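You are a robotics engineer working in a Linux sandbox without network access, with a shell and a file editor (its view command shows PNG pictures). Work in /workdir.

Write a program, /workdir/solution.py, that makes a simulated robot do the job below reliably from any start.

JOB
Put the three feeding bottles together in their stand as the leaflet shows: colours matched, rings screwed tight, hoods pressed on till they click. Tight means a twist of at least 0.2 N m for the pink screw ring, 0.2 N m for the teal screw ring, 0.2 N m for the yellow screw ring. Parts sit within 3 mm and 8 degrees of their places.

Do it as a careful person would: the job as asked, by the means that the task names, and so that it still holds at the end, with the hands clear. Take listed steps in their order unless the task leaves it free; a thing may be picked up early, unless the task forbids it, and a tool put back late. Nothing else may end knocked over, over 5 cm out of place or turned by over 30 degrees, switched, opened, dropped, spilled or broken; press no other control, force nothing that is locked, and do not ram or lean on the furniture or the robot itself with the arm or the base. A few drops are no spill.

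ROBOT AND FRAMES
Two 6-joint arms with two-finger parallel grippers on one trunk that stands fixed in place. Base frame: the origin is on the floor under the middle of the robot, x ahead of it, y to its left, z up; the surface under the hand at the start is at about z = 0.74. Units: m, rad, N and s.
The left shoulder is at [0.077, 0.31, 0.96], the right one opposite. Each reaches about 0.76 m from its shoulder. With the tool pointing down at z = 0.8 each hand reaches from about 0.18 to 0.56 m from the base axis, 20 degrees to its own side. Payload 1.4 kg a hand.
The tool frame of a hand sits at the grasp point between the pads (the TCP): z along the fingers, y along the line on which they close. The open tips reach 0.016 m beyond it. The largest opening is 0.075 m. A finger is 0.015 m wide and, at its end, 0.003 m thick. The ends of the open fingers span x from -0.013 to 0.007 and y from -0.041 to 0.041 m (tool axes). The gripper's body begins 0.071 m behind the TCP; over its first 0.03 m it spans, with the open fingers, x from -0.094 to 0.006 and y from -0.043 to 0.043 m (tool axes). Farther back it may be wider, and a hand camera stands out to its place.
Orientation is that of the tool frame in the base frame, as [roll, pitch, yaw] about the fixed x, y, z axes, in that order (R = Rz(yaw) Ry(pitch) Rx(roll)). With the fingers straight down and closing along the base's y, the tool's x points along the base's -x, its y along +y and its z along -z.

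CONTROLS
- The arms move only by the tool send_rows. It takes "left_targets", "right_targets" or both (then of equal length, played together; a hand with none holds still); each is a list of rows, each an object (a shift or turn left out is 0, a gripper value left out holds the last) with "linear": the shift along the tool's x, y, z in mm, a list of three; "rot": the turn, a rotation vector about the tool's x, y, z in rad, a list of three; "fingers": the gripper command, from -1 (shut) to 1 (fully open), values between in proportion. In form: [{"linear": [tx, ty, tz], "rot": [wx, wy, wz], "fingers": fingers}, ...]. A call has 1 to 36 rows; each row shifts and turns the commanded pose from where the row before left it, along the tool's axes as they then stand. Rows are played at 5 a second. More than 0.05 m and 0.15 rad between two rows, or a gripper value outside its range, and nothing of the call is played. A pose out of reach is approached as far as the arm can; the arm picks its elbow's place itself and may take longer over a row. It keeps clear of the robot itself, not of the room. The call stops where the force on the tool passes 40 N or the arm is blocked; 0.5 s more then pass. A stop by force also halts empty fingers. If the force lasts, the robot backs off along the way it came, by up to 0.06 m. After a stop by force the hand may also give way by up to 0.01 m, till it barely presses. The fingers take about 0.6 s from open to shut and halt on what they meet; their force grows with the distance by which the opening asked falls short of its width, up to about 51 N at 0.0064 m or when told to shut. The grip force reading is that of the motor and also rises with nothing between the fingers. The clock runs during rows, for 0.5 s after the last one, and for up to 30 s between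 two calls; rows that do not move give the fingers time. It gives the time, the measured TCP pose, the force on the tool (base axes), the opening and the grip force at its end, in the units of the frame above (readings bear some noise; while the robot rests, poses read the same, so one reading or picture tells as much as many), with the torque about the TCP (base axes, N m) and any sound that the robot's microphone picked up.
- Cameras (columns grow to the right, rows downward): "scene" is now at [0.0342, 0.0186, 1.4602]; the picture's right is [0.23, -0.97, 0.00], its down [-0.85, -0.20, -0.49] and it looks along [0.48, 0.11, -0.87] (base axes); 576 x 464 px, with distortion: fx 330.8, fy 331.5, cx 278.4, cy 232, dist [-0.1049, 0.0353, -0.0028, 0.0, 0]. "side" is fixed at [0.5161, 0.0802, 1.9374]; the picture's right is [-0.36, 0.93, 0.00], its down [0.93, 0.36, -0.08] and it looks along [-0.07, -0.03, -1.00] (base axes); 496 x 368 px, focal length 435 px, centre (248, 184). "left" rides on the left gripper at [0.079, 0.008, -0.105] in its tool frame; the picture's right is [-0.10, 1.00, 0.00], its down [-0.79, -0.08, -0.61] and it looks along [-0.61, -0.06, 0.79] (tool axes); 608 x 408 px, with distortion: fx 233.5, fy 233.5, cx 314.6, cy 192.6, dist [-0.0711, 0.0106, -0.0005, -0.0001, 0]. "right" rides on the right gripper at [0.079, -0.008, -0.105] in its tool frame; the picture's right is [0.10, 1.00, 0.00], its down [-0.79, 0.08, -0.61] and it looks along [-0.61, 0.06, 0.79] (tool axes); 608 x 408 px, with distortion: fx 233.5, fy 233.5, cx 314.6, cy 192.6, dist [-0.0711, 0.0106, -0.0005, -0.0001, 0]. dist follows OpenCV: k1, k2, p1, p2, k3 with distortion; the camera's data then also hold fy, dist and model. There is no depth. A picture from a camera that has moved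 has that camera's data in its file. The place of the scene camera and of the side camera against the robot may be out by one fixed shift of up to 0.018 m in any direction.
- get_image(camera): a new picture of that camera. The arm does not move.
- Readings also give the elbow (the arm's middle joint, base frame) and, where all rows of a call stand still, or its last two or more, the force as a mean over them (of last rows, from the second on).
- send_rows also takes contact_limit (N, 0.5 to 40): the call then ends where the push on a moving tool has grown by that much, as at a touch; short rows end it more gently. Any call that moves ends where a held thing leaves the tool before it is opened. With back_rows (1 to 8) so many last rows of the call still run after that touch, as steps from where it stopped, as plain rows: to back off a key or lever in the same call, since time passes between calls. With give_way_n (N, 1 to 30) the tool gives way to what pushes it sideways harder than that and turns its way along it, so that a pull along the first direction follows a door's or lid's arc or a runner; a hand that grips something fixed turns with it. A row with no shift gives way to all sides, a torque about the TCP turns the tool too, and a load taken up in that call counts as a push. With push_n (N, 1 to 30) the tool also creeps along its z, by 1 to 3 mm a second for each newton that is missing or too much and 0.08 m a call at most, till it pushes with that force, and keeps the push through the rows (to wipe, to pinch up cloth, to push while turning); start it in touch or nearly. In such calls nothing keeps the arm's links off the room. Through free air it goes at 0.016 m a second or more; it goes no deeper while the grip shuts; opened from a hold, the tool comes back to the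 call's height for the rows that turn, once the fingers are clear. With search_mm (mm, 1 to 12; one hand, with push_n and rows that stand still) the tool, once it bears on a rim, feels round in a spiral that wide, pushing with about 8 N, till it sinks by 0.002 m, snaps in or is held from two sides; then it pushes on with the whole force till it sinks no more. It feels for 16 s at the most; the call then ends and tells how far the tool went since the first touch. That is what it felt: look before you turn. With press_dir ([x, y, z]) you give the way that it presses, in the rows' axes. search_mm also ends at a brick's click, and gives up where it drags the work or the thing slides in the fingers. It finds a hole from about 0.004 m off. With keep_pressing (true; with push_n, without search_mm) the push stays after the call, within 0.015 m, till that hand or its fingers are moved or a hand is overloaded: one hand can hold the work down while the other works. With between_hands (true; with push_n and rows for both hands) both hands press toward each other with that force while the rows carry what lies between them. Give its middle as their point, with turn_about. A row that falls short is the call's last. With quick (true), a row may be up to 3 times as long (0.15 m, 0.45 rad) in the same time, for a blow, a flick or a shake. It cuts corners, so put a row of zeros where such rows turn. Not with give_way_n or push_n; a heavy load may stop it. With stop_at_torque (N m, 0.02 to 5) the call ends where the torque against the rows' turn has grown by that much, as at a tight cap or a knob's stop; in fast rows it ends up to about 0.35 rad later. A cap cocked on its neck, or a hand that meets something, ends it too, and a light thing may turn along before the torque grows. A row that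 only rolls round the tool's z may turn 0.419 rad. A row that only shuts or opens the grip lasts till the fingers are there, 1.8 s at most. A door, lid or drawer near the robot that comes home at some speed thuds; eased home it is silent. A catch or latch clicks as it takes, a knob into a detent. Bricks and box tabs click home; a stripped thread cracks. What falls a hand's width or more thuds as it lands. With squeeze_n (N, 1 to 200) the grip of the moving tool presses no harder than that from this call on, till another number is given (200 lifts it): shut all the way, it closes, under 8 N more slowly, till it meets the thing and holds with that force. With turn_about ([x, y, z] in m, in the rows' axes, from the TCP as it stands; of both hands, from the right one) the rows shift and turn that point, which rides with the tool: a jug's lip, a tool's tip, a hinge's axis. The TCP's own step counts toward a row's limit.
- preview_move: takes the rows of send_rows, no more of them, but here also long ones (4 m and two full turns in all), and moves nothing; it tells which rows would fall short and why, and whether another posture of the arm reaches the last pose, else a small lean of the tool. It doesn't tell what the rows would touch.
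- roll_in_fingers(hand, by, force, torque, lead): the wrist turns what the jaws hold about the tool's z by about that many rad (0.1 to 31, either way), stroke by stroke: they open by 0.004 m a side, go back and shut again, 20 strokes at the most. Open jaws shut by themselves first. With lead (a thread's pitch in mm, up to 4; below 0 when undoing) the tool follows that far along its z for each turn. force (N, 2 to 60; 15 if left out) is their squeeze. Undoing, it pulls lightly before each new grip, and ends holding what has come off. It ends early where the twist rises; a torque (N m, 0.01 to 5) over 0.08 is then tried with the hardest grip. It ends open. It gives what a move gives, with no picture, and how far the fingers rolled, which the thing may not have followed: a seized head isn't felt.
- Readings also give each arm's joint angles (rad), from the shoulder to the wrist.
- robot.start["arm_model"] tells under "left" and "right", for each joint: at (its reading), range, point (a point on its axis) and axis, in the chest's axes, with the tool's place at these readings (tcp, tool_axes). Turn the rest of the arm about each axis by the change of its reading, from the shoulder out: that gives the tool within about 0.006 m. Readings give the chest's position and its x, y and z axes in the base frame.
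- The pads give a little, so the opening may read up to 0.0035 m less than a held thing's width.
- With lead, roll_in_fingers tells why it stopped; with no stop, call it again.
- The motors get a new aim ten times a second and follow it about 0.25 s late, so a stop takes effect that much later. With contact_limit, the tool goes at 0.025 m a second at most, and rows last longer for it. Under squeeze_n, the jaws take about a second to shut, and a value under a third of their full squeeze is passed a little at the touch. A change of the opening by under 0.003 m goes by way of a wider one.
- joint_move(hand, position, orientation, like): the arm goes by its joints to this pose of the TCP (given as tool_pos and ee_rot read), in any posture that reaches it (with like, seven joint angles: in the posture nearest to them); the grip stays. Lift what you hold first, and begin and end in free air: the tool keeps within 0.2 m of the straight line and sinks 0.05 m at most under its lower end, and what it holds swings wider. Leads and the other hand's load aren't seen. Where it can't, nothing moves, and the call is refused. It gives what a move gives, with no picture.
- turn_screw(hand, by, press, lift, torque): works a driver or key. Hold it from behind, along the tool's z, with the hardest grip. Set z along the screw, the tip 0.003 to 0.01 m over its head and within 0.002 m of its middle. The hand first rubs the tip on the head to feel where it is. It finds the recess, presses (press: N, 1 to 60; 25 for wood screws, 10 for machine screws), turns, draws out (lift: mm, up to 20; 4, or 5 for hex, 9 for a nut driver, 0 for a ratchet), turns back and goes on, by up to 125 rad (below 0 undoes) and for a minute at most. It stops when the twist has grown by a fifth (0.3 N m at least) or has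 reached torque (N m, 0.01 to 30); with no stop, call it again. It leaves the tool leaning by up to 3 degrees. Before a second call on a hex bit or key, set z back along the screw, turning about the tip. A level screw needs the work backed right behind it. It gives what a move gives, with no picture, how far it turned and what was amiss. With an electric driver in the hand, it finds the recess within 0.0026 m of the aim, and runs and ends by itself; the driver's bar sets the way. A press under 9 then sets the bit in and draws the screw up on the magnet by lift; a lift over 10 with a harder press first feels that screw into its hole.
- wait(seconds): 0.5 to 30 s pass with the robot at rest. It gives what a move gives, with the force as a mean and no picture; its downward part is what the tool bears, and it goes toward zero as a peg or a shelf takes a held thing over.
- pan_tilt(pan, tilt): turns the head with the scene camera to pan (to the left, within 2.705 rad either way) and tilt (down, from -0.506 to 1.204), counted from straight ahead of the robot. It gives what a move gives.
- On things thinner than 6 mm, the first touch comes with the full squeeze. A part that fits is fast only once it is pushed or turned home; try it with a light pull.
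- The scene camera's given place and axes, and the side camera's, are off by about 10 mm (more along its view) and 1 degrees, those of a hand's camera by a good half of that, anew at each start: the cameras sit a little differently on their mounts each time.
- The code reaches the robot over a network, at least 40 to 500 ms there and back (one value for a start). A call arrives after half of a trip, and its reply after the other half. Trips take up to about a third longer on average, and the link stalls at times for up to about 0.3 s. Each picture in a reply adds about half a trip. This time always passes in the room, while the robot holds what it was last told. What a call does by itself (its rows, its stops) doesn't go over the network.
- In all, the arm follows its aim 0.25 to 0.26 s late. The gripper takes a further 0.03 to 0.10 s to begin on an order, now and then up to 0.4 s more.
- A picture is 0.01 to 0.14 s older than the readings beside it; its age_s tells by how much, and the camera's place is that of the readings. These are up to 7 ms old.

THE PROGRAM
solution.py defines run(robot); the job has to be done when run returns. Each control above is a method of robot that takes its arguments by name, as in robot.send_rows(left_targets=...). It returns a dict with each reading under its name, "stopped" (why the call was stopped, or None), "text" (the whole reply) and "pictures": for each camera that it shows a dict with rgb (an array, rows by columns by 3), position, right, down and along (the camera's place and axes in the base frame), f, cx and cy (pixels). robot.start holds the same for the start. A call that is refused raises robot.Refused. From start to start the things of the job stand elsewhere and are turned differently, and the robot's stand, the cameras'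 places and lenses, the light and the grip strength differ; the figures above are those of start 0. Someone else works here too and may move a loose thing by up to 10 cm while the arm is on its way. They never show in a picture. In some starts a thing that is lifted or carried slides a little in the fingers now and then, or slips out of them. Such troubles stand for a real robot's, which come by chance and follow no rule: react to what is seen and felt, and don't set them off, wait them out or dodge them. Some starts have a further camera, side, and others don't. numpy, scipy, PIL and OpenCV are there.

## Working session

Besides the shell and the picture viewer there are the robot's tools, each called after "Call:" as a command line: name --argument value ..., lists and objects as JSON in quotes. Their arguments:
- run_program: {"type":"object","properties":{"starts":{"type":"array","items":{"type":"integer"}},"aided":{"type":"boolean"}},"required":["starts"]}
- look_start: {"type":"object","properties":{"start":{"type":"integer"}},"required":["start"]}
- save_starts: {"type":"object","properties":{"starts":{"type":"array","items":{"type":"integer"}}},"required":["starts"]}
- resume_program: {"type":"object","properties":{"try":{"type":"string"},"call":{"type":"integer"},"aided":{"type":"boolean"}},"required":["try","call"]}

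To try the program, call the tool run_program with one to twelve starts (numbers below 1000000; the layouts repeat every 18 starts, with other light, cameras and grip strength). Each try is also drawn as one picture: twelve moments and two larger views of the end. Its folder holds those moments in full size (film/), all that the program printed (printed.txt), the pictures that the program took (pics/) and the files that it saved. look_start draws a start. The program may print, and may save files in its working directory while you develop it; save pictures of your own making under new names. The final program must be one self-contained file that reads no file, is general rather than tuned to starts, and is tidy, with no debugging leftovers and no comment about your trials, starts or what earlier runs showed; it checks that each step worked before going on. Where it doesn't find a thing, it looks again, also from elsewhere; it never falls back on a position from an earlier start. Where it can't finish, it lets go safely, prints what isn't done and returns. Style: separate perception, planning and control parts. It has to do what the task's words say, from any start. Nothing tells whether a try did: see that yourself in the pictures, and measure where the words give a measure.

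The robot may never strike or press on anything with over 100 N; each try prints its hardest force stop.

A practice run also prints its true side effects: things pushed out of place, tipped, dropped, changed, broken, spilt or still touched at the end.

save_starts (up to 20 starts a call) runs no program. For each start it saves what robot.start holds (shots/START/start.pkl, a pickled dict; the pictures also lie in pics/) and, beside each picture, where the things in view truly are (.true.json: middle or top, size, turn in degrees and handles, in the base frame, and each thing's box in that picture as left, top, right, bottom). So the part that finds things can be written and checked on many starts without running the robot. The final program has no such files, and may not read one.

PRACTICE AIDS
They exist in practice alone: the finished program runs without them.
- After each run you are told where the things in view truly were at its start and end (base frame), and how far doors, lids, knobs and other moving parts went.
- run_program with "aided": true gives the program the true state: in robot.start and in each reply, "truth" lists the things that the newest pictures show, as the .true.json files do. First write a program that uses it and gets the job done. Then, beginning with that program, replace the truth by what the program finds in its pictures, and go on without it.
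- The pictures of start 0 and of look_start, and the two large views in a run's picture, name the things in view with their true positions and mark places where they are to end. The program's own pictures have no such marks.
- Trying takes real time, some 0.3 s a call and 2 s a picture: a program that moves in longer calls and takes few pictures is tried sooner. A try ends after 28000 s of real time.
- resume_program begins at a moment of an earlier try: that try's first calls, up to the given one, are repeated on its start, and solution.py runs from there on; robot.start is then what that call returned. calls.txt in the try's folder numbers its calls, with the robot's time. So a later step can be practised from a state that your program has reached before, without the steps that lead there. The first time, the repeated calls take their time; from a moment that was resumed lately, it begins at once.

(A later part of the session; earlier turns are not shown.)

```bash
cd /workdir && sed -n 420,800p src/b_see.py
```

```text
            alike = np.less(*(window.depth([patch for patch in self.others if (patch.colour == colour) == same])
                              for same in (True, False)))
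            keep &= ~pick_pixels(alike, pixels + 3 * normals - window.low)
            if keep.any():
                yield colour, points[keep], pixels[keep], normals[keep]

    def _edges(self, colour, pixels, normals, spreads):
        """Offsets along the normals to the edges at which a colour class ends; NaN where there is none."""
        reach = np.ceil(min(2.5 * spreads.max(), 14)) + 3
        steps = np.arange(-reach, reach + 0.1, 0.5)
        lines = pixels[:, None] + steps[:, None] * normals[:, None]
        slope = norm(np.gradient(sample(self.picture.lab, lines, cv2.INTER_CUBIC), axis=1))
        member = sample(self.picture.classes[colour], lines)
        ending = ndimage.maximum_filter1d(member, 5)[:, :-6] - ndimage.minimum_filter1d(member, 7)[:, 6:]
        before, here, after, steps = slope[:, 2:-4], slope[:, 3:-3], slope[:, 4:-2], steps[3:-3]
        score = np.sqrt(here) * ending * ((here >= before) & (here > after) & (ending > 0.3))
        score *= np.exp(-0.25 * (steps / spreads[:, None]) ** 2)
        best = np.arange(len(pixels)), score.argmax(1)
        fine = 0.25 * (before - after)[best] / np.minimum((before - 2 * here + after)[best], -1e-6)
        return np.where(score[best] > 0.05, steps[best[1]] + fine, np.nan)

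    def _refine(self, covariance):
        """Robust Gauss-Newton steps; a seventh unknown takes up blur that swells the whole outline."""
        stiffness = np.pad(inv(self.prior), (0, 1))
        stiffness[6, 6] = 1 / 0.3**2
        for _ in range(6):
            rows, offsets, widest = [], [], 0.0
            for colour, points, pixels, normals in self._outline():
                jacobian = self._pixel_jacobian(points, normals)
                spreads = np.sqrt(((jacobian @ covariance) * jacobian).sum(1) + 1)
                rows.append(np.c_[jacobian, np.ones(len(points))])
                offsets.append(self._edges(colour, pixels, normals, spreads))
                widest = max(widest, np.median(spreads))
            found = np.isfinite(np.concatenate(offsets + [[]]))
            if found.sum() < 10:
                self.support, self.in_view = 0.0, self.in_view * (len(found) > 15)
                return
            rows, state = np.concatenate(rows)[found], np.r_[self.delta, 0]
            targets = np.concatenate(offsets)[found] + rows @ state
            for scale in (2 * widest, widest, widest / 2, 0.6):
                weights = 1 / (1 + ((targets - rows @ state) / scale) ** 2) / self.EDGE_NOISE**2
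                system, pull = rows.T @ (rows * weights[:, None]), rows.T @ (weights * targets)
                state = np.linalg.solve(system + stiffness, pull)
            moved = abs(rows[:, :6] @ (state[:6] - self.delta)).max()
            self.delta, covariance = state[:6], covariance / 5
            self.support = (abs(targets - rows @ state) < 1.0).sum() / len(found)
            if moved < 0.7:
                break
        share = system[:6, 6] / (system[6, 6] + stiffness[6, 6])
        information, pull = system[:6, :6] - np.outer(share, system[6, :6]), pull[:6] - share * pull[6]
        misjudged_range = 0.015 * np.r_[inv(self.start)[:3, 3], 0, 0, 0] * (self.thing.kind not in ("stand", "gripper"))
        model_error = np.diag(self.MODEL_ERROR * self.ROUGHNESS.get(self.thing.kind, 1)) ** 2
        soften = inv(np.eye(6) + information @ (model_error + np.outer(misjudged_range, misjudged_range)))
        self.information, self.pull = soften @ information, soften @ pull
        likely = np.linalg.solve(self.information + stiffness[:6, :6], self.pull)
        self.surprise = likely @ stiffness[:6, :6] @ likely


# ======================================================================================
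# Perception: the world
# ======================================================================================

def stated_pose(data):
    """The pose of a camera as its picture states it."""
    pose = shift(data["position"])
    pose[:3, :3] = Rotation.from_matrix(np.c_[data["right"], data["down"], data["along"]]).as_matrix()
    return pose


def read_tool(readings, hand):
    """The pose of a tool as its motors read it, from the arm's base."""
    pose = shift(np.array(readings[hand + "_tool_pos"]) - ARM_BASE[hand])
    pose[:3, :3] = Rotation.from_euler("xyz", readings[hand + "_ee_rot"]).as_matrix()
    return pose


Guess = namedtuple("Guess", "gain kind pose rest")
Sighting = namedtuple("Sighting", "picture others pose")


class World:
    """All that is believed about the table, the things on it and the robot's true poses."""

    def __init__(self):
        self.belief = Filter()
        self.tools = {hand: Tool(self.belief, hand) for hand in HANDS}
        self.grippers = {hand: Thing(self.belief, "gripper", "dark") for hand in HANDS}
        for hand in HANDS:
            self.grippers[hand].place(self.tools[hand], np.eye(4), 0, 0)
        self.cameras = {}
        self.table = None
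        self.leaflet = Thing(self.belief, "leaflet", "white")
        self.stand = Thing(self.belief, "stand", "white")
        self.trays = [Thing(self.belief, kind, "grey") for kind in ("tube tray", "post tray")]
        self.parts = [Thing(self.belief, kind, {"straw": "blue", "teat": "white"}.get(kind, colour))
                      for kind in STEPS for colour in COLOURS]
        self.things = [self.leaflet, self.stand] + self.trays + self.parts

    def part(self, kind, colour):
        return next(part for part in self.parts if (part.kind, part.colour) == (kind, colour))

    def well(self, colour):
        """The pose of a bottle that stands in the well of a colour."""
        return self.stand.pose @ shift(np.r_[np.array(WELLS[colour]) * MM, BOTTLE_IN_WELL])

    def parts_at(self, pose):
        """The parts that have been put into the well below a pose."""
        return [part for part in self.parts if part.rides_on(self.stand) and norm((part.position - pose[:3, 3])[:2]) < 0.03]

    def follow(self, readings):
        for hand in HANDS:
            joints = solve_joints(read_tool(readings, hand))
            if np.isfinite(joints).all():
                self.tools[hand].follow(joints)
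            self.grippers[hand].shape = gripper_shape(round(readings[hand + "_finger_gap"] / MM * 2) / 2)

    def develop(self, name, data):
        """Make a picture of what a camera gave; its first one tells how the camera is mounted."""
        if name not in self.cameras:
            self.cameras[name] = Camera(self.belief)
            if name in HANDS:
                tool = self.tools[name]
                read = shift(ARM_BASE[name]) @ link_frames(tool.reading)[-1]
                self.cameras[name].place(tool, inv(read) @ stated_pose(data), 5, 0.7)
            else:
                self.cameras[name].place(None, stated_pose(data), 14, 1.2)
        self.cameras[name].picture = Picture(data, self.cameras[name])
        return self.cameras[name].picture

    def backdrop(self, picture, leave_out, near=None):
        """Patches of the known things; with near, only of those in about the same line of sight."""
        to_camera, patches = inv(picture.camera.pose), []
        for other in self.things + list(self.grippers.values()):
            if other.known and other not in leave_out:
                seen = to_camera @ other.pose
                if near is not None:
                    a, b = seen[:3, 3], (to_camera @ near.pose)[:3, 3]
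                    if norm(a / norm(a) - b / norm(b)) > other.shape.radius / norm(a) + near.shape.radius / norm(b) + 0.1:
                        continue
                patches += sketch(picture, other.shape, other.colour, seen)
        return patches

    def measure(self, picture, thing, slack=0.0):
        """Fit a thing, with more doubt about its pose if slack is given, and take in the fit if it is good."""
        jacobian = adjoint(inv(thing.pose)) @ (thing.motion() - picture.camera.motion())
        prior = jacobian @ self.belief.covariance @ jacobian.T + slack
        fit = Fit(picture, thing, self.backdrop(picture, [thing], thing), prior)
        if fit.good:
            thing.loosen(slack)
            self.belief.update(jacobian, fit.information, fit.pull)
            thing.misses = 0
            thing.sightings = thing.sightings[-3:] + [Sighting(picture, fit.others, inv(picture.camera.pose) @ thing.pose)]
        return fit

    def track(self, picture, leave_out=()):
        """Measure the known things, the largest in the picture first; gives those that were seen."""
        eye = picture.camera.position
        known = sorted((thing for thing in self.things if thing.known and thing not in (self.leaflet, *leave_out)),
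                       key=lambda thing: norm(thing.position - eye) / thing.shape.radius)
        for thing in known:
            if isinstance(thing.parent, Tool):
                thing.loosen(thing.spread((0.5, 0.2, 0.7), 1.5, np.zeros(3)))
        fits = {thing: self.measure(picture, thing) for thing in known}
        for thing in known:
            if not fits[thing].good and fits[thing].in_view > 0.3:
                fits[thing] = self.measure(picture, thing, self.slack(thing))
            if not fits[thing].good and fits[thing].in_view > 0.6:
                thing.misses += 1
        return {thing for thing in known if fits[thing].good}

    @staticmethod
    def slack(thing):
        """How a thing may have been nudged, or have slid in the fingers, since it was last seen."""
        if isinstance(thing.parent, Tool):
            return thing.spread((4, 1, 5), (6, 12, 6), np.zeros(3))
        return thing.spread((4, 4, 0.3), (0, 0, 3)) * (thing.parent is None)

    def find_turn(self, picture, collar):
        """Measure a collar that may have turned any way round its bottle; tells whether it was seen."""
        others, seen = self.backdrop(picture, [collar], collar), inv(picture.camera.pose) @ collar.pose
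        turns = spin(Z, np.arange(-90, 90, 6) * DEG)
        gains = [best_shift(picture, own, others, 2)[1] if (own := sketch(picture, collar.shape, collar.colour, seen @ turn))
                 else 0 for turn in turns]
        if max(gains) < 100:
            return False
        collar.change_axes(turns[np.argmax(gains)])
        return self.measure(picture, collar, collar.spread(0, (0, 0, 4))).good

    def find_table(self, picture):
        """The table top as the rectangle that holds the most wood: its pose and its half sizes."""
        xs, ys = np.arange(0.05, 1.3, 5 * MM), np.arange(-0.9, 1.2, 5 * MM)
        spots = np.stack(np.meshgrid(xs, ys, [TABLE], indexing="ij"), -1)[:, :, 0]
        covered = np.maximum(picture.classes["grey"], picture.classes["white"])
        evidence = (np.maximum(picture.classes["wood"], 0.4 * covered) - 0.5) * picture.valid

        def best_run(values):
            total = np.cumsum(values - 1)
            end = np.argmax(total - np.minimum.accumulate(total))
            return slice(np.argmin(total[:end + 1]), end + 1)

        def rectangle(turn):
            pixels = picture.project(carry(turn, spots))
            wood = sample(evidence, pixels)
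            across = best_run(wood[abs(xs - 0.65) < 0.3].sum(0))
            along = best_run(wood[:, across].sum(1))
            corners = np.c_[xs[along][[0, -1]], ys[across][[0, -1]], [TABLE] * 2]
            return wood[along, across].sum(), turn @ shift(corners.mean(0)), np.ptp(corners, axis=0)[:2] / 2

        self.table = max(map(rectangle, spin(Z, np.arange(-10, 10, 0.5) * DEG)), key=lambda tried: tried[0])[1:]

    def find_leaflet(self, picture):
        """The leaflet is where its lower outline parts white paper from wood."""
        def outline(inset):
            bottom = [(0, y, inset) for y in np.linspace(-200, 200, 16)]
            sides = [(0, side * (211 - inset), z) for side in (-1, 1) for z in np.linspace(10, 140, 8)]
            return carry(LEAFLET_LEAN, np.array(bottom + sides) * MM)

        pose = self.table[0]
        for step, inset in ((15 * MM, 14), (1 * MM, 5)):
            offsets = np.array(list(product(np.arange(-20, 21) * step, np.arange(-20, 21) * step, [0])))
            poses = combine(pose, shift(offsets), spin(Z, np.arange(-4, 5) * inset / 4 * DEG))
            paper = pick_pixels(picture.classes["white"], picture.project(carry(poses, outline(inset))))
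            wood = pick_pixels(picture.classes["wood"], picture.project(carry(poses, outline(-inset))))
            scores = (paper * wood).sum(1)
            pose = small_move(np.mean([delta_of(good) for good in poses[scores >= 0.97 * scores.max()]], 0))
        self.leaflet.place(None, pose, 0, 0)

    def inside_table(self, points):
        """How far points lie inside the edges of the table."""
        pose, half = self.table
        return (half - abs(carry(inv(pose), points)[..., :2])).min(-1)

    def ground(self, point):
        """The height of the surface on which a part at this point would rest."""
        for thing in [self.stand] + self.trays:
            top = thing.shape.pieces[0].points.max(0)
            if thing.known and (abs(carry(inv(thing.pose), point)[0, :2]) < top[:2]).all():
                return TABLE + top[2]
        return TABLE

    def plausible(self, point):
        if self.inside_table(point)[0] < -0.01 or min(norm((point - base)[:2]) for base in ARM_BASE.values()) > 0.9:
            return False
        behind = carry(inv(self.leaflet.pose), point)[0]
        return behind[0] < -0.005 or abs(behind[1]) > 0.21 + 0.3 * behind[0]

    def over_table(self, picture):
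        """The picture with every colour class blanked where it shows neither the table nor what is on it."""
        pose, half = self.table
        top = Shape([slab(*(2 * half / MM + 10), [0, 40], 1)])
        mask = np.zeros(picture.valid.shape, np.float32)
        for patch in sketch(picture, top, None, inv(picture.camera.pose) @ pose):
            cv2.fillConvexPoly(mask, patch.pixels.astype(np.int32), 1)
        blanked = copy(picture)
        blanked.classes = {colour: member * mask for colour, member in picture.classes.items()}
        return blanked

    def seeds(self, picture, colour, size, others):
        """Pixels in the middle of blobs of a colour that no known thing explains."""
        free = picture.classes[colour] * picture.valid
        for patch in others:
            if patch.colour == colour:
                cv2.fillConvexPoly(free, np.round(patch.pixels).astype(np.int32), 0)
                cv2.polylines(free, [np.round(patch.pixels).astype(np.int32)], True, 0, 4)
        radius = size * picture.focal / (picture.camera.position[2] - TABLE + 0.1)
        step = max(1, int(radius / 3))
        dense = ndimage.gaussian_filter(cv2.blur(free, (step, step))[::step, ::step], radius / step / 2)
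        peaks = np.argwhere((dense == ndimage.maximum_filter(dense, int(2 * radius / step) | 1)) & (dense > 0.12))
        peaks = peaks[np.argsort(-dense[tuple(peaks.T)])][:, ::-1] * step
        return list(peaks.astype(float))

    def guesses(self, picture, thing, seed, others, fallen):
        """The best pose near a seed pixel for each way in which the thing may rest."""
        to_camera, shape = inv(picture.camera.pose), thing.shape
        family = [(thing, np.eye(4))] + [(part, inv(thing.pose) @ part.pose) for part in self.parts if part.rides_on(thing)]
        rests = RESTS.get(thing.kind, [UPRIGHT])
        for rest in rests if fallen else rests[:2 if thing.kind == "collar" else 1]:
            leaning = spin(X, rest[0] * DEG)
            lift = -carry(leaning, shape.points)[:, 2].min()

            def attempt(yaw, pixel, reach):
                point = picture.on_level(pixel, TABLE + lift)
                if point is None or self.inside_table(point)[0] < -0.06:
                    return 0, 0, yaw, pixel, None
                if thing.kind in STEPS:
                    point = picture.on_level(pixel, self.ground(point) + lift)
                pose = shift(point) @ spin(Z, yaw) @ leaning
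                own = [patch for member, offset in family
                       for patch in sketch(picture, member.shape, member.colour, to_camera @ pose @ offset)]
                if not own:
                    return 0, 0, yaw, pixel, None
                pixels = reach * shape.radius * picture.focal / norm(point - picture.camera.position)
                moved, gain, share = best_shift(picture, own, others, int(np.clip(pixels, 2, 60)))
                return gain, share, yaw, pixel + moved, pose

            if rest[0] % 180 or thing is self.stand:
                yaws = np.arange(0, 360, 18)
            else:
                yaws = np.arange(0, 180 if thing.kind == "collar" or thing in self.trays else 1, 15)
            rough = sorted((attempt(yaw * DEG, seed, 0.8) for yaw in yaws), key=lambda tried: -tried[0])
            best = max(rough[:1] + [attempt(yaw, pixel, 0.2) for _, share, yaw, pixel, _ in rough[:4] if share > 0.05],
                       key=lambda tried: tried[0])
            for turn in (6, 3, 0):
                if best[1] > 0.05:
                    turns = {-turn, 0, turn} if len(yaws) > 1 else {0}
                    best = max((attempt(best[2] + t * DEG, best[3], 0.15) for t in turns), key=lambda tried: tried[0])
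            if best[1] > 0.12 and self.plausible(best[4][:3, 3]):
                yield Guess(best[0], thing.kind, best[4], rest)

    def search(self, picture, wanted, fallen=False):
        """Look all over a picture for things; with fallen, also for parts that have toppled. Gives those found."""
        found = set()
        for colour in dict.fromkeys(thing.colour for thing in wanted):
            group = [thing for thing in wanted if thing.colour == colour]
            absent = [thing for thing in self.things if any(thing is other or thing.rides_on(other) for other in group)]
            others = self.backdrop(picture, absent)
            kinds = {thing.kind: thing for thing in group}
            size = min(thing.shape.radius for thing in group) * 0.7
            guesses = []
            for seed in self.seeds(picture, colour, size, others)[:25]:
                span = 5 * size * picture.focal / (picture.camera.position[2] - TABLE)
                near = [patch for patch in others
                        if (patch.pixels.min(0) < seed + span).all() and (patch.pixels.max(0) > seed - span).all()]
                for thing in kinds.values():
                    guesses += self.guesses(picture, thing, seed, near, fallen)
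            for guess in sorted(guesses, key=lambda guess: -guess.gain):
                away = {thing: norm(thing.position - guess.pose[:3, 3]) if thing.known else 0.11
                        for thing in group if thing.kind == guess.kind and thing not in found}
                free = [thing for thing in away if thing.lost or away[thing] < 2 * thing.shape.radius]
                if free and self.adopt(picture, min(free, key=away.get), guess, set(absent) - found):
                    found.add(min(free, key=away.get))
        return found

    def adopt(self, picture, thing, guess, absent):
        """Move a thing to a guessed pose if that explains more fresh pixels than before and its outline fits."""
        def explained(sighting, pose):
            own = sketch(sighting.picture, thing.shape, thing.colour, sighting.pose @ inv(thing.pose) @ pose)
            return np.array(best_shift(sighting.picture, own, sighting.others, 4)[1:] if own else (0, 0))

        sightings = [Sighting(picture, self.backdrop(picture, absent), inv(picture.camera.pose) @ thing.pose)]
        if thing.misses < 2 and norm(thing.position - guess.pose[:3, 3]) < 2 * thing.shape.radius:
            sightings += thing.sightings
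        old, new = (sum(explained(sighting, pose)[0] for sighting in sightings) for pose in (thing.pose, guess.pose))
        if explained(sightings[0], guess.pose)[1] < 0.12 or thing.known and new < 1.05 * old + 10:
            return False
        before = dict(vars(thing)), self.belief.covariance.copy()
        _, tilt_spread, height_spread = guess.rest
        thing.place(None, guess.pose, (20, 20, height_spread), (tilt_spread, tilt_spread, 8))
        if self.measure(picture, thing).good:
            return True
        vars(thing).update(before[0])
        self.belief.covariance = before[1]
        return False

    @staticmethod
    def orient_tray(tray):
        """A tray's outline is the same when turned round; the edges of its fixtures tell which way it stands."""
        half_turn, votes = spin(Z, np.pi), 0
        for picture, _, pose in tray.sightings:
            edges = np.minimum(np.hypot(*np.gradient(picture.lab[..., 0])), 2) * picture.classes["grey"]
            for sign, tried in ((1, pose), (-1, pose @ half_turn)):
                votes += sign * sum(pick_pixels(edges, patch.pixels).mean()
                                    for patch in sketch(picture, tray.shape, tray.colour, tried) if not patch.sharp)
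        if votes < 0:
            tray.change_axes(half_turn)
            tray.sightings = [sighting._replace(pose=sighting.pose @ half_turn) for sighting in tray.sightings]

    def discover(self, picture, fallen=False, review=()):
        """Search a picture for whatever is lost, large things first, and for better poses of the things under review."""
        found, picture = set(), self.over_table(picture)
        for group in ([self.stand], self.trays, self.parts):
            wanted = [thing for thing in group if thing.parent is None and (thing.lost or thing in review)]
            found |= self.search(picture, wanted, fallen)
            if group is self.trays:
                for tray in self.trays:
                    self.orient_tray(tray)
        return found
```

```bash
cd /workdir && cat src/c_plan.py
```

```text
# ======================================================================================
# Planning: collisions
# ======================================================================================

def lattice(xs, ys, zs, step):
    return np.array(list(product(*(np.linspace(a, b, 1 + int(np.ceil((b - a) / step))) for a, b in (xs, ys, zs)))))


def finger_section(z):
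    """Back, front and thickness of a finger at a depth along the tool's z, all in millimetres."""
    depths, *columns = np.array(FINGER[::-1]).T
    return [np.interp(z, depths, column) for column in columns]


def hand_cloud():
    """Points on the shut gripper, and the way each one goes as it opens."""
    finger = np.concatenate([lattice((back, front), (0, thickness), (z, z), 16)
                             for z in (16, 12, 6, 0, -7, -15, -24, -31, -38, -46, -54)
                             for back, front, thickness in [finger_section(z)]])
    body = np.concatenate([lattice((-94, 6), (-46, 46), (-70, -70), 20), lattice((20, 60), (-10, 10), (-104, -104), 20),
                           lattice((-9, 15), (-16, 16), (-18, 8), 16) + CAMERA_AT,
                           revolve([(33, z) for z in (-90, -112, -135)], np.arange(8) * np.pi / 4) - 44 * X])
    sides = np.repeat([0.5, -0.5, 0], [len(finger), len(finger), len(body)])
    return np.r_[finger, finger * (1, -1, 1), body] * MM, sides[:, None] * Y


HAND_CLOUD, HAND_OPENING = hand_cloud()
WRIST_CLOUD = lattice((-35, 110), (-42, 42), (-38, 100), 45) * MM
FOREARM_CLOUD = lattice((60, 210), (-38, 38), (20, 20), 38) * MM
ROOMY = 26 * MM


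class Terrain:
    """A height map of all that stands still, widened step by step to give rough distances."""

    CELL = 2 * MM
    CORNER = np.array([-0.05, -0.75])
    SIZE = np.array([600, 925])
    WIDENINGS = (1, 1, 2, 3, 5)
    DISTANCES = np.float32([-1, 1 * MM, 3 * MM, 6 * MM, 11 * MM, 19 * MM])
    TRUNK = block((-50, 165), (-500, 500), (0, 850)).points * MM
    TOWER = solid([(30, 0), (30, 184)]).points * MM

    def __init__(self, world, leave_out=(), finished=False):
        table, half = world.table
        solids = [carry(table, block((-1, 1), (side * half[1], side * 1.5), (0, 2)).points) for side in (-1, 1)]
        for thing in world.things:
            if thing.known and thing not in leave_out and not isinstance(thing.parent, Tool):
                solids += np.split(carry(thing.pose, thing.shape.points), thing.shape.starts[1:-1])
        if finished:
            solids += [world.well(colour)[:3, 3] * (1, 1, 0) + TABLE * Z + self.TOWER for colour in COLOURS]
        levels = [np.full(self.SIZE, TABLE, np.float32)]
        for points in sorted(solids + [self.TRUNK], key=lambda points: points[:, 2].max()):
            cells = ((points[:, :2] - self.CORNER) / self.CELL * 16).astype(np.int32)[:, ::-1]
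            cv2.fillConvexPoly(levels[0], cv2.convexHull(cells), max(points[:, 2].max(), TABLE), shift=4)
        for cells in self.WIDENINGS:
            disc = np.hypot(*np.ogrid[-cells:cells + 1, -cells:cells + 1]) < cells + 0.3
            levels.append(cv2.dilate(levels[-1], disc.view(np.uint8)))
        self.levels = np.stack(levels, -1)

    def heights(self, points):
        cells = np.clip((points[..., :2] - self.CORNER) / self.CELL + 0.5, 0, self.SIZE - 1).astype(np.int32)
        return self.levels[cells[..., 0], cells[..., 1]]

    def clearance(self, points, upward=1.0):
        """The least distance of each cloud of points from the terrain; headroom counts upward times."""
        headroom = (points[..., 2:].astype(np.float32) - self.heights(points)).min(-2)
        return np.minimum(np.maximum(upward * headroom, self.DISTANCES).min(-1), ROOMY)


# ======================================================================================
# Planning: ways to hold each part
# ======================================================================================

@dataclass(frozen=True)
class Site:
    """A place on a part at which the fingers may close, in millimetres and degrees."""
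    at: tuple
    width: float
    opening: float
    tip: float
    cost: float = 0.0
    seat_tilt: float = -1.0
    turn: float = 0.0
    roll: float = 0.0
    floored: bool = False

    @property
    def contact(self):
        """The site as seen from the tool."""
        return np.array([-2, 0, 16 - self.tip]) * MM

    @property
    def frame(self):
        return shift(np.array(self.at) * MM) @ spin(Z, self.turn * DEG) @ spin(X, self.roll * DEG)

    def squared(self, pose):
        """A part's pose from the tool once the pads have centred it and turned it square to themselves."""
        site = pose @ self.frame
        squaring = about(site[:3, 3], small_move(np.r_[0, 0, 0, np.cross(site[:3, 1], Y)]))
        return shift(-site[1, 3] * Y) @ squaring @ pose

    def grasp(self, tilt):
        """The tool's pose on the part. Its tips pass the site by tip; if floored, they go no lower when tilted."""
        corners = np.array([(x, 0, z) for z, *xs, _ in FINGER[:3] for x in xs]) * MM - self.contact
        lift = self.floored * max((corners @ (np.sin(tilt), 0, np.cos(tilt))).max() - self.tip * MM, 0)
        return self.frame @ shift(lift * Z) @ spin(Y, -tilt) @ DOWN @ shift(-self.contact)

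    def fouls(self, points):
        """Whether points of the part, given from the tool, meet the gripper anywhere but at the pads."""
        x, y, z = points.T / MM
        back, front, thickness = finger_section(z)
        beside = (abs(y) > self.width / 2 + 2) & (abs(y) < self.opening / 2 + thickness + 2)
        return (((beside | (z < -48)) & (z < 17.5) & (x > back - 1.5) & (x < front + 1.5)).any()
                or norm(points / MM - CAMERA_AT).min() < 22)


SITES = {
    "bottle": [Site((0, 0, 26), 55, 75, tip=16, seat_tilt=100),
               Site((0, 0, 52), 42.6, 66, tip=8, cost=2, seat_tilt=100, floored=True)],
    "collar": [*(Site((0, 0, 23.5), 56, 75, tip=8, cost=abs(turn) / 30, seat_tilt=60, turn=turn)
                 for turn in range(-30, 31, 15)),
               *(Site((48, 0, 17), 8, 30, tip=8, cost=4, turn=turn) for turn in (0, 180)),
               *(Site((radius * np.cos(angle * DEG), radius * np.sin(angle * DEG), 23.5), width, 26, tip=6, cost=3,
                      turn=angle + side, roll=roll) for angle in (45, 68, 90, 112, 135) for side in (-90, 90)
                 for roll, radius, width in ((-90, 25, 7), (0, 24, 9), (90, 25, 7)))],
    "straw": [Site((0, 0, 30), 41.4, 62, tip=10, seat_tilt=100),
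              Site((0, 0, 30), 41.4, 52, tip=7, cost=2, seat_tilt=100),
              Site((0, 0, 37), 26.5, 42, tip=4, cost=4, floored=True),
              *(Site((0, 0, height), 6.8, 26, tip=6, cost=cost) for height, cost in ((6, 3), (-5, 4))),
              *(Site((0, 11, 30), 21, 38, tip=5, cost=4, turn=90 + roll, roll=roll) for roll in (-90, 90))],
    "teat": [Site((0, 0, -8.5), 35.6, 58, tip=6.5, seat_tilt=66, floored=True),
             Site((0, 0, 12.5), 12.4, 36, tip=6, cost=3, floored=True)],
    "ring": [Site((0, 0, -0.5), 56.6, 75, tip=6, seat_tilt=48, floored=True),
             Site((0, 0, -0.5), 56.6, 66, tip=6, cost=2, seat_tilt=48, floored=True)],
    "hood": [Site((0, 0, -8), 54, 75, tip=10, seat_tilt=42, floored=True),
             Site((0, 0, 6), 52.6, 75, tip=10, cost=2, floored=True)],
}
SQUEEZE = {"bottle": 20, "collar": 40, "straw": 15, "teat": 12, "ring": 30, "hood": 30}


def symmetries(kind):
    """The turns that leave a part looking the same."""
    return spin(Z, np.linspace(0, 2 * np.pi, 2 if kind == "collar" else 48, endpoint=False))


Holds = namedtuple("Holds", "sites poses costs seatable")


@lru_cache(None)
def holds(kind):
    """All holds on a kind of part; poses[hold, turn] runs over the part's symmetries."""
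    mix = np.random.default_rng(0)
    body = np.concatenate([mix.dirichlet(np.full(len(piece.points), 1 / len(piece.points)), 400) @ piece.points
                           for piece in SHAPES[kind].pieces])
    found = [(site, site.grasp(tilt * DEG), site.cost + (tilt / 60) ** 2, abs(tilt) <= site.seat_tilt)
             for site in SITES[kind] for tilt in range(-132, 133, 12 if site.roll or site.cost > 2.5 and kind == "collar" else 6)]
    sites, poses, costs, seatable = zip(*[hold for hold in found if not hold[0].fouls(carry(inv(hold[1]), body))])
    return Holds(sites, symmetries(kind) @ np.array(poses)[:, None], np.array(costs), np.array(seatable))


# ======================================================================================
# Planning: grasps, relays, views and paths
# ======================================================================================

class Trouble(Exception):
    """A step did not work out; the job looks again and tries anew."""


def backed_off(tools, distance):
    """Tool pose(s) raised in the plane of the pads."""
    way = Z - tools[..., 2, 1, None] * tools[..., :3, 1]
    return shift(distance * way / norm(way)[..., None]) @ tools


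def posture_cost(joints):
    """Grows toward the ends of the joints, a straight elbow and a locked wrist; infinite past them."""
    spare = np.minimum(joints - JOINT_LOW, JOINT_HIGH - joints).min(-1)
    bend, side = joints[..., 2] - STRAIGHT_ELBOW, abs(joints[..., 4])
    cost = (2 * ramp(spare, 0.3, 0.05) ** 2 + 4 * ramp(bend, 0.6, 0.15) ** 2 + 3 * ramp(side, 0.3, 1.4) ** 2
            + 0.15 * joints[..., 5] ** 2 + 3 * ramp(joints[..., 1], -0.3, -0.9))
    return np.where((spare > 0.05) & (bend > 0.15) & (side < 1.4) & (abs(joints[..., 0]) < 1.45), cost, np.inf)


def densify(joints, step):
    way = np.r_[0, np.cumsum(abs(np.diff(joints, axis=0)).max(1))]
    return resample(joints, way, np.linspace(0, way[-1], 2 + int(way[-1] / step)))


def press_limit(joints):
    """How hard an arm can press down before its command leads it so far that it counts as blocked."""
    tools = link_frames(joints)[:, -1, :3, 3]
    led = link_frames(joints + yielding(joints, tools, -15 * Z))[:, -1, :3, 3]
    return 15 * GREATEST_LEAD / norm(led - tools)


GREATEST_LEAD = 0.085
STROKE_OPENING = 0.07
Stroke = namedtuple("Stroke", "merit hand start angle press")


class Planner:
    def __init__(self, world):
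        self.world = world
        self.random = np.random.default_rng(1)

    def clearance(self, terrain, hand, joints, gap, upward=1.0, load=None):
        """How far the arm, with its load, stays from everything else at each of several postures."""
        frames = self.world.tools[hand].frames(joints)
        gripper = carry(frames[:, 6], HAND_CLOUD + np.reshape(gap, (-1, 1, 1)) * HAND_OPENING)
        clouds = [gripper, carry(frames[:, 3], WRIST_CLOUD), carry(frames[:, 2], FOREARM_CLOUD)]
        if load is not None:
            clouds.append(carry(frames[:, 6] @ load.local, load.shape.points[:: 1 + len(load.shape.points) // 120]))
        other = self.world.tools[HANDS[hand == "left"]]
        own, others = frames[:, 2:, None, :3, 3], other.frames(other.joints)[:, :3, 3]
        from_self = np.minimum(norm(own - others).min((1, 2)) - 0.15, frames[:, 3:, 0, 3].min(1) - 0.11)
        return np.minimum(terrain.clearance(np.concatenate(clouds, 1), upward), from_self)

    def costs(self, terrain, hand, tools, gaps):
        """What it costs to bring the open fingers to each tool pose and away again."""
        solve, layout = self.world.tools[hand].solve, tools.shape[:-2]
        tools, gaps = tools.reshape(-1, 4, 4), np.broadcast_to(gaps, layout).ravel()
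        out = np.where((abs(tools[:, 2, 1]) < 0.75) & (tools[:, 2, 2] < 0.2), 6 * tools[:, 2, 1] ** 2, np.inf)
        for weight, distance in ((1.0, 0.0), (0.3, 0.03)):
            chosen = np.flatnonzero(np.isfinite(out))
            joints = solve(backed_off(tools[chosen], distance))
            out[chosen] += weight * posture_cost(joints)
            joints, chosen = joints[np.isfinite(out[chosen])], chosen[np.isfinite(out[chosen])]
            for first in range(0, len(chosen), 500):
                batch = slice(first, first + 500)
                room = self.clearance(terrain, hand, joints[batch], gaps[chosen[batch]], upward=4.0)
                out[chosen[batch]] += np.where(room > 2 * MM, weight * 1.5 * (ROOMY / np.maximum(room, MM) - 1), np.inf)
        return out.reshape(layout)

    def relay_poses(self, terrain, part):
        """Poses in which a part could be set down on free table, to be taken up anew."""
        def free(points, level):
            return (terrain.heights(points)[..., level] < TABLE + MM) & (self.world.inside_table(points) > 0.015)

        spots = lattice((0.24, 0.62), (-0.4, 0.75), (TABLE, TABLE), 0.012)
        spots = spots[free(spots, 5)]
        around = revolve([(radius, 0) for radius in (0.04, 0.055, 0.07, 0.09)], np.arange(24) * np.pi / 12)
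        merits = free(spots[:, None] + around, 2).mean(1) - np.maximum(*(norm(spots - base) for base in ARM_BASE.values()))
        poses = []
        for tilt, *_ in RESTS[part.kind][:2 if part.kind == "collar" else 1]:
            yaws = np.arange(0, 360 if tilt else 360 / len(symmetries(part.kind)), 45)
            for rest in spin(Z, yaws * DEG) @ spin(X, tilt * DEG):
                points = carry(rest, part.shape.points)
                merit = np.where(free(spots[:, None] + points[:: len(points) // 60], 4).all(1), merits, -np.inf)
                for _ in range(3 if len(yaws) > 1 else 6):
                    if np.isfinite(merit.max()):
                        spot = spots[np.argmax(merit)]
                        poses.append(shift(spot - points[:, 2].min() * Z) @ rest)
                        merit[norm(spots - spot) < 0.09] = -np.inf
        return np.reshape(poses, (-1, 4, 4))

    def open_view(self, hand, load):
        """Where a hand's camera shows neither its own gripper nor its load."""
        camera, gripper = self.world.cameras[hand], self.world.grippers[hand]
        hidden = (~camera.picture.valid).astype(np.uint8)
        for thing in filter(None, (gripper, load)):
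            for patch in sketch(camera.picture, thing.shape, None, inv(camera.local) @ thing.local):
                cv2.fillConvexPoly(hidden, patch.pixels.astype(np.int32), 1)
        hidden[[0, -1]] = hidden[:, [0, -1]] = 1
        return ~grow(hidden.view(bool), 10)

    def view(self, hand, points, gap, load=None, near=None, subject=(), distance=0.17, used=()):
        """Joints at which a hand's camera sees points from a distance: near a tool pose, away from the eyes used."""
        tool, camera, uniform = self.world.tools[hand], self.world.cameras[hand], self.random.uniform
        centre, count = points.mean(0), 1500
        heading = np.arctan2(*(centre - ARM_BASE[hand])[1::-1])
        tools = (shift(centre + uniform((-0.17, -0.17, 0.02), (0.17, 0.17, distance + 0.03), (count, 3)))
                 @ spin(Z, heading + uniform(-2, 2, count)) @ spin(Y, uniform(-1.1, 0.3, count))
                 @ spin(X, uniform(-0.5, 0.5, count)) @ DOWN)
        if near is not None:
            tools = np.r_[tools, shift(uniform((-0.08, -0.08, 0.01), (0.08, 0.08, 0.13), (count, 3))) @ near
                          @ spin(X, uniform(-0.3, 0.3, count)) @ spin(Y, uniform(-0.3, 0.3, count))]
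        joints = tool.solve(tools)
        costs = 0.15 * posture_cost(joints) + (0.5 * norm(joints - tool.joints) if near is None
                                               else 2 * norm(joints - np.nan_to_num(tool.solve(near))))
        tools, joints, costs = (values[np.isfinite(costs)] for values in (tools, joints, costs))
        eyes = (tools @ camera.local)[:, None, :3, 3]
        shown = pick_pixels(self.open_view(hand, load), camera.picture.to_pixels(carry(inv(tools @ camera.local), points)))
        rays = points + np.linspace(0.05, 0.8, 16)[:, None, None, None] * (eyes - points)
        shown &= (rays[..., 2] > Terrain(self.world, subject).heights(rays)[..., 0]).all(0)
        costs += 8 * (1 - shown.mean(1)) + 3 * abs(norm(eyes[:, 0] - centre) / distance - 1)
        for eye in used:
            costs += 3 * ramp(norm(eyes[:, 0] - eye), 0.12, 0.02)
        best = np.argsort(costs)[:400]
        room = self.clearance(Terrain(self.world), hand, joints[best], gap, load=load)
        if not (room > 0.018).any():
            raise Trouble("no free view")
        return joints[best[room > 0.018][0]]

    def path(self, hand, goal, gap, load=None):
        """Closely spaced joints from here to a goal: straight if that is free, else up, across and down."""
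        tool, terrain = self.world.tools[hand], Terrain(self.world)

        def climb(joints, height, drift):
            pose = tool.frames(joints)[-1]
            rises = np.arange(0, height - pose[2, 3], 0.015)[1:, None]
            steps = tool.solve(shift(rises * Z + ramp(rises, 0.03, 0.12) * drift) @ pose)
            return np.vstack([joints, np.clip(steps[np.isfinite(steps).all(1)], JOINT_LOW + 0.06, JOINT_HIGH - 0.06)])

        best = np.inf, np.inf, None
        for trial in range(70):
            height = 0.76 + 0.025 * trial if trial < 14 else self.random.uniform(0.85, 1.12)
            drifts = self.random.normal((-0.02, 0, 0), (0.05, 0.05, 0), (2, 3)) * (trial >= 14)
            joints = densify(np.r_[climb(tool.joints, height, drifts[0]), climb(goal, height, drifts[1])[::-1]], 0.025)
            room = self.clearance(terrain, hand, joints, gap, load=load)
            way = np.r_[0, np.cumsum(norm(np.diff(tool.frames(joints)[:, -1, :3, 3], axis=0)))]
            lack = (np.minimum(ROOMY, np.minimum(room[0] + 0.3 * way, room[-1] + 0.3 * (way[-1] - way))) - room).max()
            best = min(best, (way[-1] + 50 * lack, lack, joints), key=lambda tried: tried[0])
            if best[1] < (3 if trial < 14 else 8) * MM:
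                break
        if best[1] > 21 * MM:
            raise Trouble("no free path")
        return best[2]

    def stroke(self, hand, ring, angle, press):
        """The best tool poses for turning a ring or hood clockwise by up to an angle, and how hard the arm can press there."""
        options, tool = holds(ring.kind), self.world.tools[hand]
        usable = options.seatable & np.array([site is SITES[ring.kind][0] for site in options.sites])
        tools = shift(ring.position) @ options.poses[usable, ::-1]
        costs = self.costs(Terrain(self.world, self.world.parts_at(ring.pose)), hand, tools, STROKE_OPENING)
        strength = np.zeros(costs.shape)
        strength[costs < 12] = press_limit(tool.solve(tools[costs < 12]))
        step, best = 2 * np.pi / tools.shape[1], Stroke(-np.inf, hand, None, 0, 0)
        weakest, dearest = strength, costs
        for steps in range(1, 1 + min(int(np.ceil(angle / step)), 26)):
            jump = norm(tool.solve(np.roll(tools, -steps, 1)) - tool.solve(np.roll(tools, 1 - steps, 1))) > 0.45
            weakest = np.minimum(weakest, np.roll(strength, -steps, 1)) * ~jump
            dearest = np.maximum(dearest, np.roll(costs, -steps, 1))
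            turn = min(steps * step, angle)
            merit = np.where(weakest > 0, np.log(turn) + 3 * np.minimum(weakest / press, 1) - 0.08 * dearest, -np.inf)
            index = np.unravel_index(np.argmax(merit), merit.shape)
            if merit[index] > best.merit:
                best = Stroke(merit[index], hand, shift(-ring.position) @ tools[index], turn, min(weakest[index], press))
        return best


Pick = namedtuple("Pick", "cost hand site grasp")


class Route:
    """The cheapest way of a part to its seat: straight there, or set down on the table and taken anew."""

    RELAY_COST = 5.0
    SKEWS = [(x * DEG, z * DEG) for x in range(-30, 31, 10) for z in range(-30, 31, 10) if 0 < np.hypot(x, z) < 33]

    def __init__(self, planner, part, seat):
        self.planner, self.part, self.seat, self.holds = planner, part, seat, holds(part.kind)
        self.terrain = Terrain(planner.world, [part])
        self.around_seat = Terrain(planner.world, [part] + planner.world.parts_at(seat))
        self.gaps = np.array([[site.opening * MM] for site in self.holds.sites])
        self.seating = {hand: self._reach(self.around_seat, hand, seat[None], self.holds.seatable)[0] for hand in HANDS}

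    def _reach(self, terrain, hand, poses, wanted=slice(None), stride=1):
        """The cost of each hold on the part at each of its poses."""
        out = np.full((len(poses), len(self.gaps)), np.inf)
        tools = poses[:, None, None] @ self.holds.poses[wanted, ::stride]
        out[:, wanted] = self.planner.costs(terrain, hand, tools, self.gaps[wanted]).min(2)
        return out

    @cached_property
    def relays(self):
        """The relay poses, the cost from each to the seat, and for each hand the cost onward from each hold."""
        poses = self.planner.relay_poses(self.terrain, self.part)
        reach = {hand: self._reach(self.terrain, hand, poses, stride=1 if self.part.kind == "collar" else 3) for hand in HANDS}
        onward = self.seating
        for _ in range(2):
            rest = self.RELAY_COST + np.min([(reach[hand] + self.holds.costs + onward[hand]).min(1) for hand in HANDS], 0)
            onward = {hand: np.vstack([self.seating[hand], reach[hand] + rest[:, None]]).min(0) for hand in HANDS}
        return poses, rest, onward

    def picks(self, skews, failed=()):
        """For each hand and skew: the grasps, and what it costs to take the part with each where it lies."""
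        contacts = np.array([[site.contact] for site in self.holds.sites])
        for hand, (x, z) in product(HANDS, skews):
            if norm(self.part.position - ARM_BASE[hand]) < 0.85:
                grasps = self.holds.poses @ about(contacts, spin(X, x) @ spin(Z, z))
                tools = self.part.pose @ grasps
                costs = self.planner.costs(self.terrain, hand, tools, self.gaps) + self.holds.costs[:, None] + 20 * np.hypot(x, z)
                for tool in failed:
                    costs += 4 * ramp(np.linalg.norm(tools - tool, axis=(2, 3)), 0.7, 0.2)
                yield hand, grasps, costs

    def best_pick(self, failed=(), ready=None):
        def cheapest(onward):
            found = [Pick(np.inf, None, None, None)]
            for hand, grasps, costs in picks:
                total = costs + onward[hand][:, None] - 2 * (hand == ready)
                index = np.unravel_index(np.argmin(total), total.shape)
                found.append(Pick(total[index], hand, self.holds.sites[index[0]], grasps[index]))
            return min(found, key=lambda pick: pick.cost)

        def easiest():
            return min((costs.min() for *_, costs in picks), default=np.inf)

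        picks = list(self.picks([(0, 0)], failed))
        if easiest() > 11:
            picks += self.picks(self.SKEWS, failed)
        direct = cheapest(self.seating)
        return direct if direct.cost <= easiest() + self.RELAY_COST + 2 else cheapest(self.relays[2])

    def best_goal(self, hand, site):
        """Where to take the part as it lies in the hand: a pose, and whether that is its seat."""
        def cheapest(terrain, poses, extra):
            poses = poses[:, None] @ symmetries(self.part.kind)
            costs = self.planner.costs(terrain, hand, poses @ inv(self.part.local), site.opening * MM) + extra
            return (costs.min(), poses.reshape(-1, 4, 4)[np.argmin(costs)]) if costs.size else (np.inf, None)

        fit_to_seat = site.seat_tilt > 0 and np.pi - tilt_of(self.part.local) < (site.seat_tilt + 10) * DEG
        seated = cheapest(self.around_seat, self.seat[None], 0 if fit_to_seat else np.inf)
        relayed = cheapest(self.terrain, self.relays[0], self.relays[1][:, None]) if seated[0] > self.RELAY_COST + 2 else seated
        if min(seated[0], relayed[0]) == np.inf:
            raise Trouble(f"no place to put the {self.part}")
        return (seated[1], True) if seated[0] <= relayed[0] else (relayed[1], False)
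```

```bash
cd /workdir && cat src/d_control.py
```

```text
# ======================================================================================
# Control
# ======================================================================================

class Link:
    """The robot's controls; every reading is passed on to the world."""

    def __init__(self, robot, world):
        self.robot, self.world, self.readings = robot, world, robot.start
        world.follow(robot.start)

    def call(self, control, **arguments):
        try:
            reply = getattr(self.robot, control)(**arguments)
        except self.robot.Refused as refusal:
            raise Trouble(f"{control} was refused: {refusal}") from None
        if "left_tool_pos" in reply:
            self.readings = reply
            self.world.follow(reply)
        return reply

    def picture(self, camera):
        return self.world.develop(camera, self.call("get_image", camera=camera)["pictures"][camera])


class Arm:
    """One arm. Poses and joints are the true ones; the command leads them by what friction holds back."""

    ROWS_PER_CALL = 36
    WIDEST = 0.075

    def __init__(self, link, hand):
        self.link, self.hand, self.tool = link, hand, link.world.tools[hand]
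        self.command = self.tool.reading
        self.leads = np.array([[-4, -9, -15, -5, -8, -12], [4, 14, 2, 9, 8, 3]]) * 1e-3
        self.load = self.site = None
        self.heard = ""

    @property
    def gap(self):
        return self.link.readings[self.hand + "_finger_gap"]

    @property
    def force(self):
        return np.array(self.link.readings[self.hand + "_force"])

    def synchronise(self):
        """Set the robot's commanded pose to the measured one, so that it is known."""
        self.command, readings = self.tool.reading, self.link.readings
        self.link.call("joint_move", hand=self.hand, position=readings[self.hand + "_tool_pos"],
                       orientation=readings[self.hand + "_ee_rot"])

    def send(self, commands, fingers=None, **options):
        """Play joint commands as rows; gives why the robot stopped, or None."""
        steps = [self.command]
        for command in commands:
            move = delta_of(inv(link_frames(steps[-1])[-1]) @ link_frames(command)[-1])
            steps += list(np.linspace(steps[-1], command, 2 + int(max(norm(move[:3]) / 0.044, norm(move[3:]) / 0.138)))[1:])
        poses = link_frames(np.array(steps))[:, -1]
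        moves = [delta_of(move) for move in inv(poses[:-1]) @ poses[1:]]
        rows = [{"linear": (move[:3] / MM).round(4).tolist(), "rot": move[3:].round(7).tolist()} for move in moves]
        if fingers is not None:
            rows[-2]["fingers"] = fingers
        for first in range(0, len(rows), self.ROWS_PER_CALL):
            batch = rows[first:first + self.ROWS_PER_CALL]
            reply = self.link.call("send_rows", **{self.hand + "_targets": batch}, **options)
            self.command = self.tool.reading if reply["stopped"] else steps[first + len(batch)]
            self.heard += str(reply.get("heard", ""))
            self._check_load()
            if reply["stopped"]:
                return reply["stopped"]
            if any("out of reach" in key for key in reply):
                self.synchronise()
                raise Trouble(f"the {self.hand} arm fell short")
        return None

    def _check_load(self):
        if self.load is not None and self.gap < 0.3 * self.site.width * MM:
            part, self.load = self.load, None
            part.lose()
            raise Trouble(f"the {part} slipped out of the fingers")

    def _commands(self, path):
        """Commands for a path of true joints, the readings that it should give, and each joint's last direction."""
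        side, last, commands = np.zeros(6), self.tool.joints, []
        for joints in path:
            side, last = np.clip(side + (joints - last) / 0.0015, -1, 1), joints
            reading = self.tool.reading_for(joints, np.where(abs(joints - self.tool.joints) > 0.004, side, self.tool.side))
            commands.append(reading + self.leads.mean(0) + side * np.ptp(self.leads, axis=0) / 2)
        return np.array(commands), reading, side

    def follow(self, path, learn=True):
        """Go along true joints; in free air, learn from the miss how far each joint has to be led."""
        if not np.isfinite(path).all():
            raise Trouble(f"out of the {self.hand} arm's reach")
        commands, reading, side = self._commands(path)
        stopped = self.send(commands)
        if stopped:
            raise Trouble(stopped)
        if learn:
            self.leads += 0.4 * np.clip(reading - self.tool.reading, -0.008, 0.008) * (side == [[-1], [1]])

    def travel(self, path):
        """Follow a long path at full speed, easing in and out."""
        poses = link_frames(path)[:, -1]
        moves = np.array([delta_of(move) for move in inv(poses[:-1]) @ poses[1:]])
        effort = np.max([norm(moves[:, :3]) / 0.035, norm(moves[:, 3:]) / 0.125, abs(np.diff(path, axis=0)).max(1) / 0.125], 0)
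        way = np.r_[0, np.cumsum(effort)]
        rows = np.arange(int(way[-1]) + 4)
        speeds = np.minimum(1, np.minimum((rows + 1) / 2.5, (rows[::-1] + 0.5) / 4))
        self.follow(resample(path, way, way[-1] * np.cumsum(speeds) / speeds.sum()), learn=False)

    def glide(self, *poses, speed=4 * MM, learn=True):
        """Go slowly in straight lines through poses."""
        line, last = [], self.tool.pose
        for pose in poses:
            move = delta_of(inv(last) @ pose)
            count = 1 + int(max(norm(move[:3]), 0.1 * norm(move[3:])) / speed)
            line += [last @ small_move(move * (i + 1) / count) for i in range(count)]
            last = pose
        self.follow(self.tool.solve(np.array(line)), learn)

    def settle(self, pose, point=np.zeros(3), tries=4):
        """Go to a pose in free air, and again until a point of the tool is closely there."""
        for _ in range(tries):
            self.glide(pose)
            miss = (carry(self.tool.pose, point) - carry(pose, point))[0]
            if norm(miss[:2]) < 0.9 * MM and abs(miss[2]) < 1.5 * MM:
                break

    def push(self, poses, forces, point, **options):
        """Go through poses while pushing with forces at a point; gives why the robot stopped, or None."""
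        path = self.tool.solve(np.array(poses))
        if not np.isfinite(path).all():
            raise Trouble(f"out of the {self.hand} arm's reach")
        sides = np.clip(np.diff(path, axis=0, prepend=path[:1]) / 0.002, -1, 1)
        readings = np.array([self.tool.reading_for(joints) for joints in path])
        lead = yielding(path, carry(inv(self.tool.parent.pose), point), np.array(forces))
        return self.send(readings + lead + self.leads.mean(0) + sides * np.ptp(self.leads, axis=0) / 2, **options)

    def set_fingers(self, opening, **options):
        """Move the fingers, with the command in the middle of the friction so that the arm stays put."""
        self.send([self.tool.reading + self.leads.mean(0)] * 3, fingers=2 * min(opening / self.WIDEST, 1) - 1, **options)

    def grip(self, squeeze):
        self.set_fingers(0, squeeze_n=squeeze)

    def open(self, opening):
        self.load = None
        if abs(self.gap - opening) > MM:
            self.set_fingers(opening)
```

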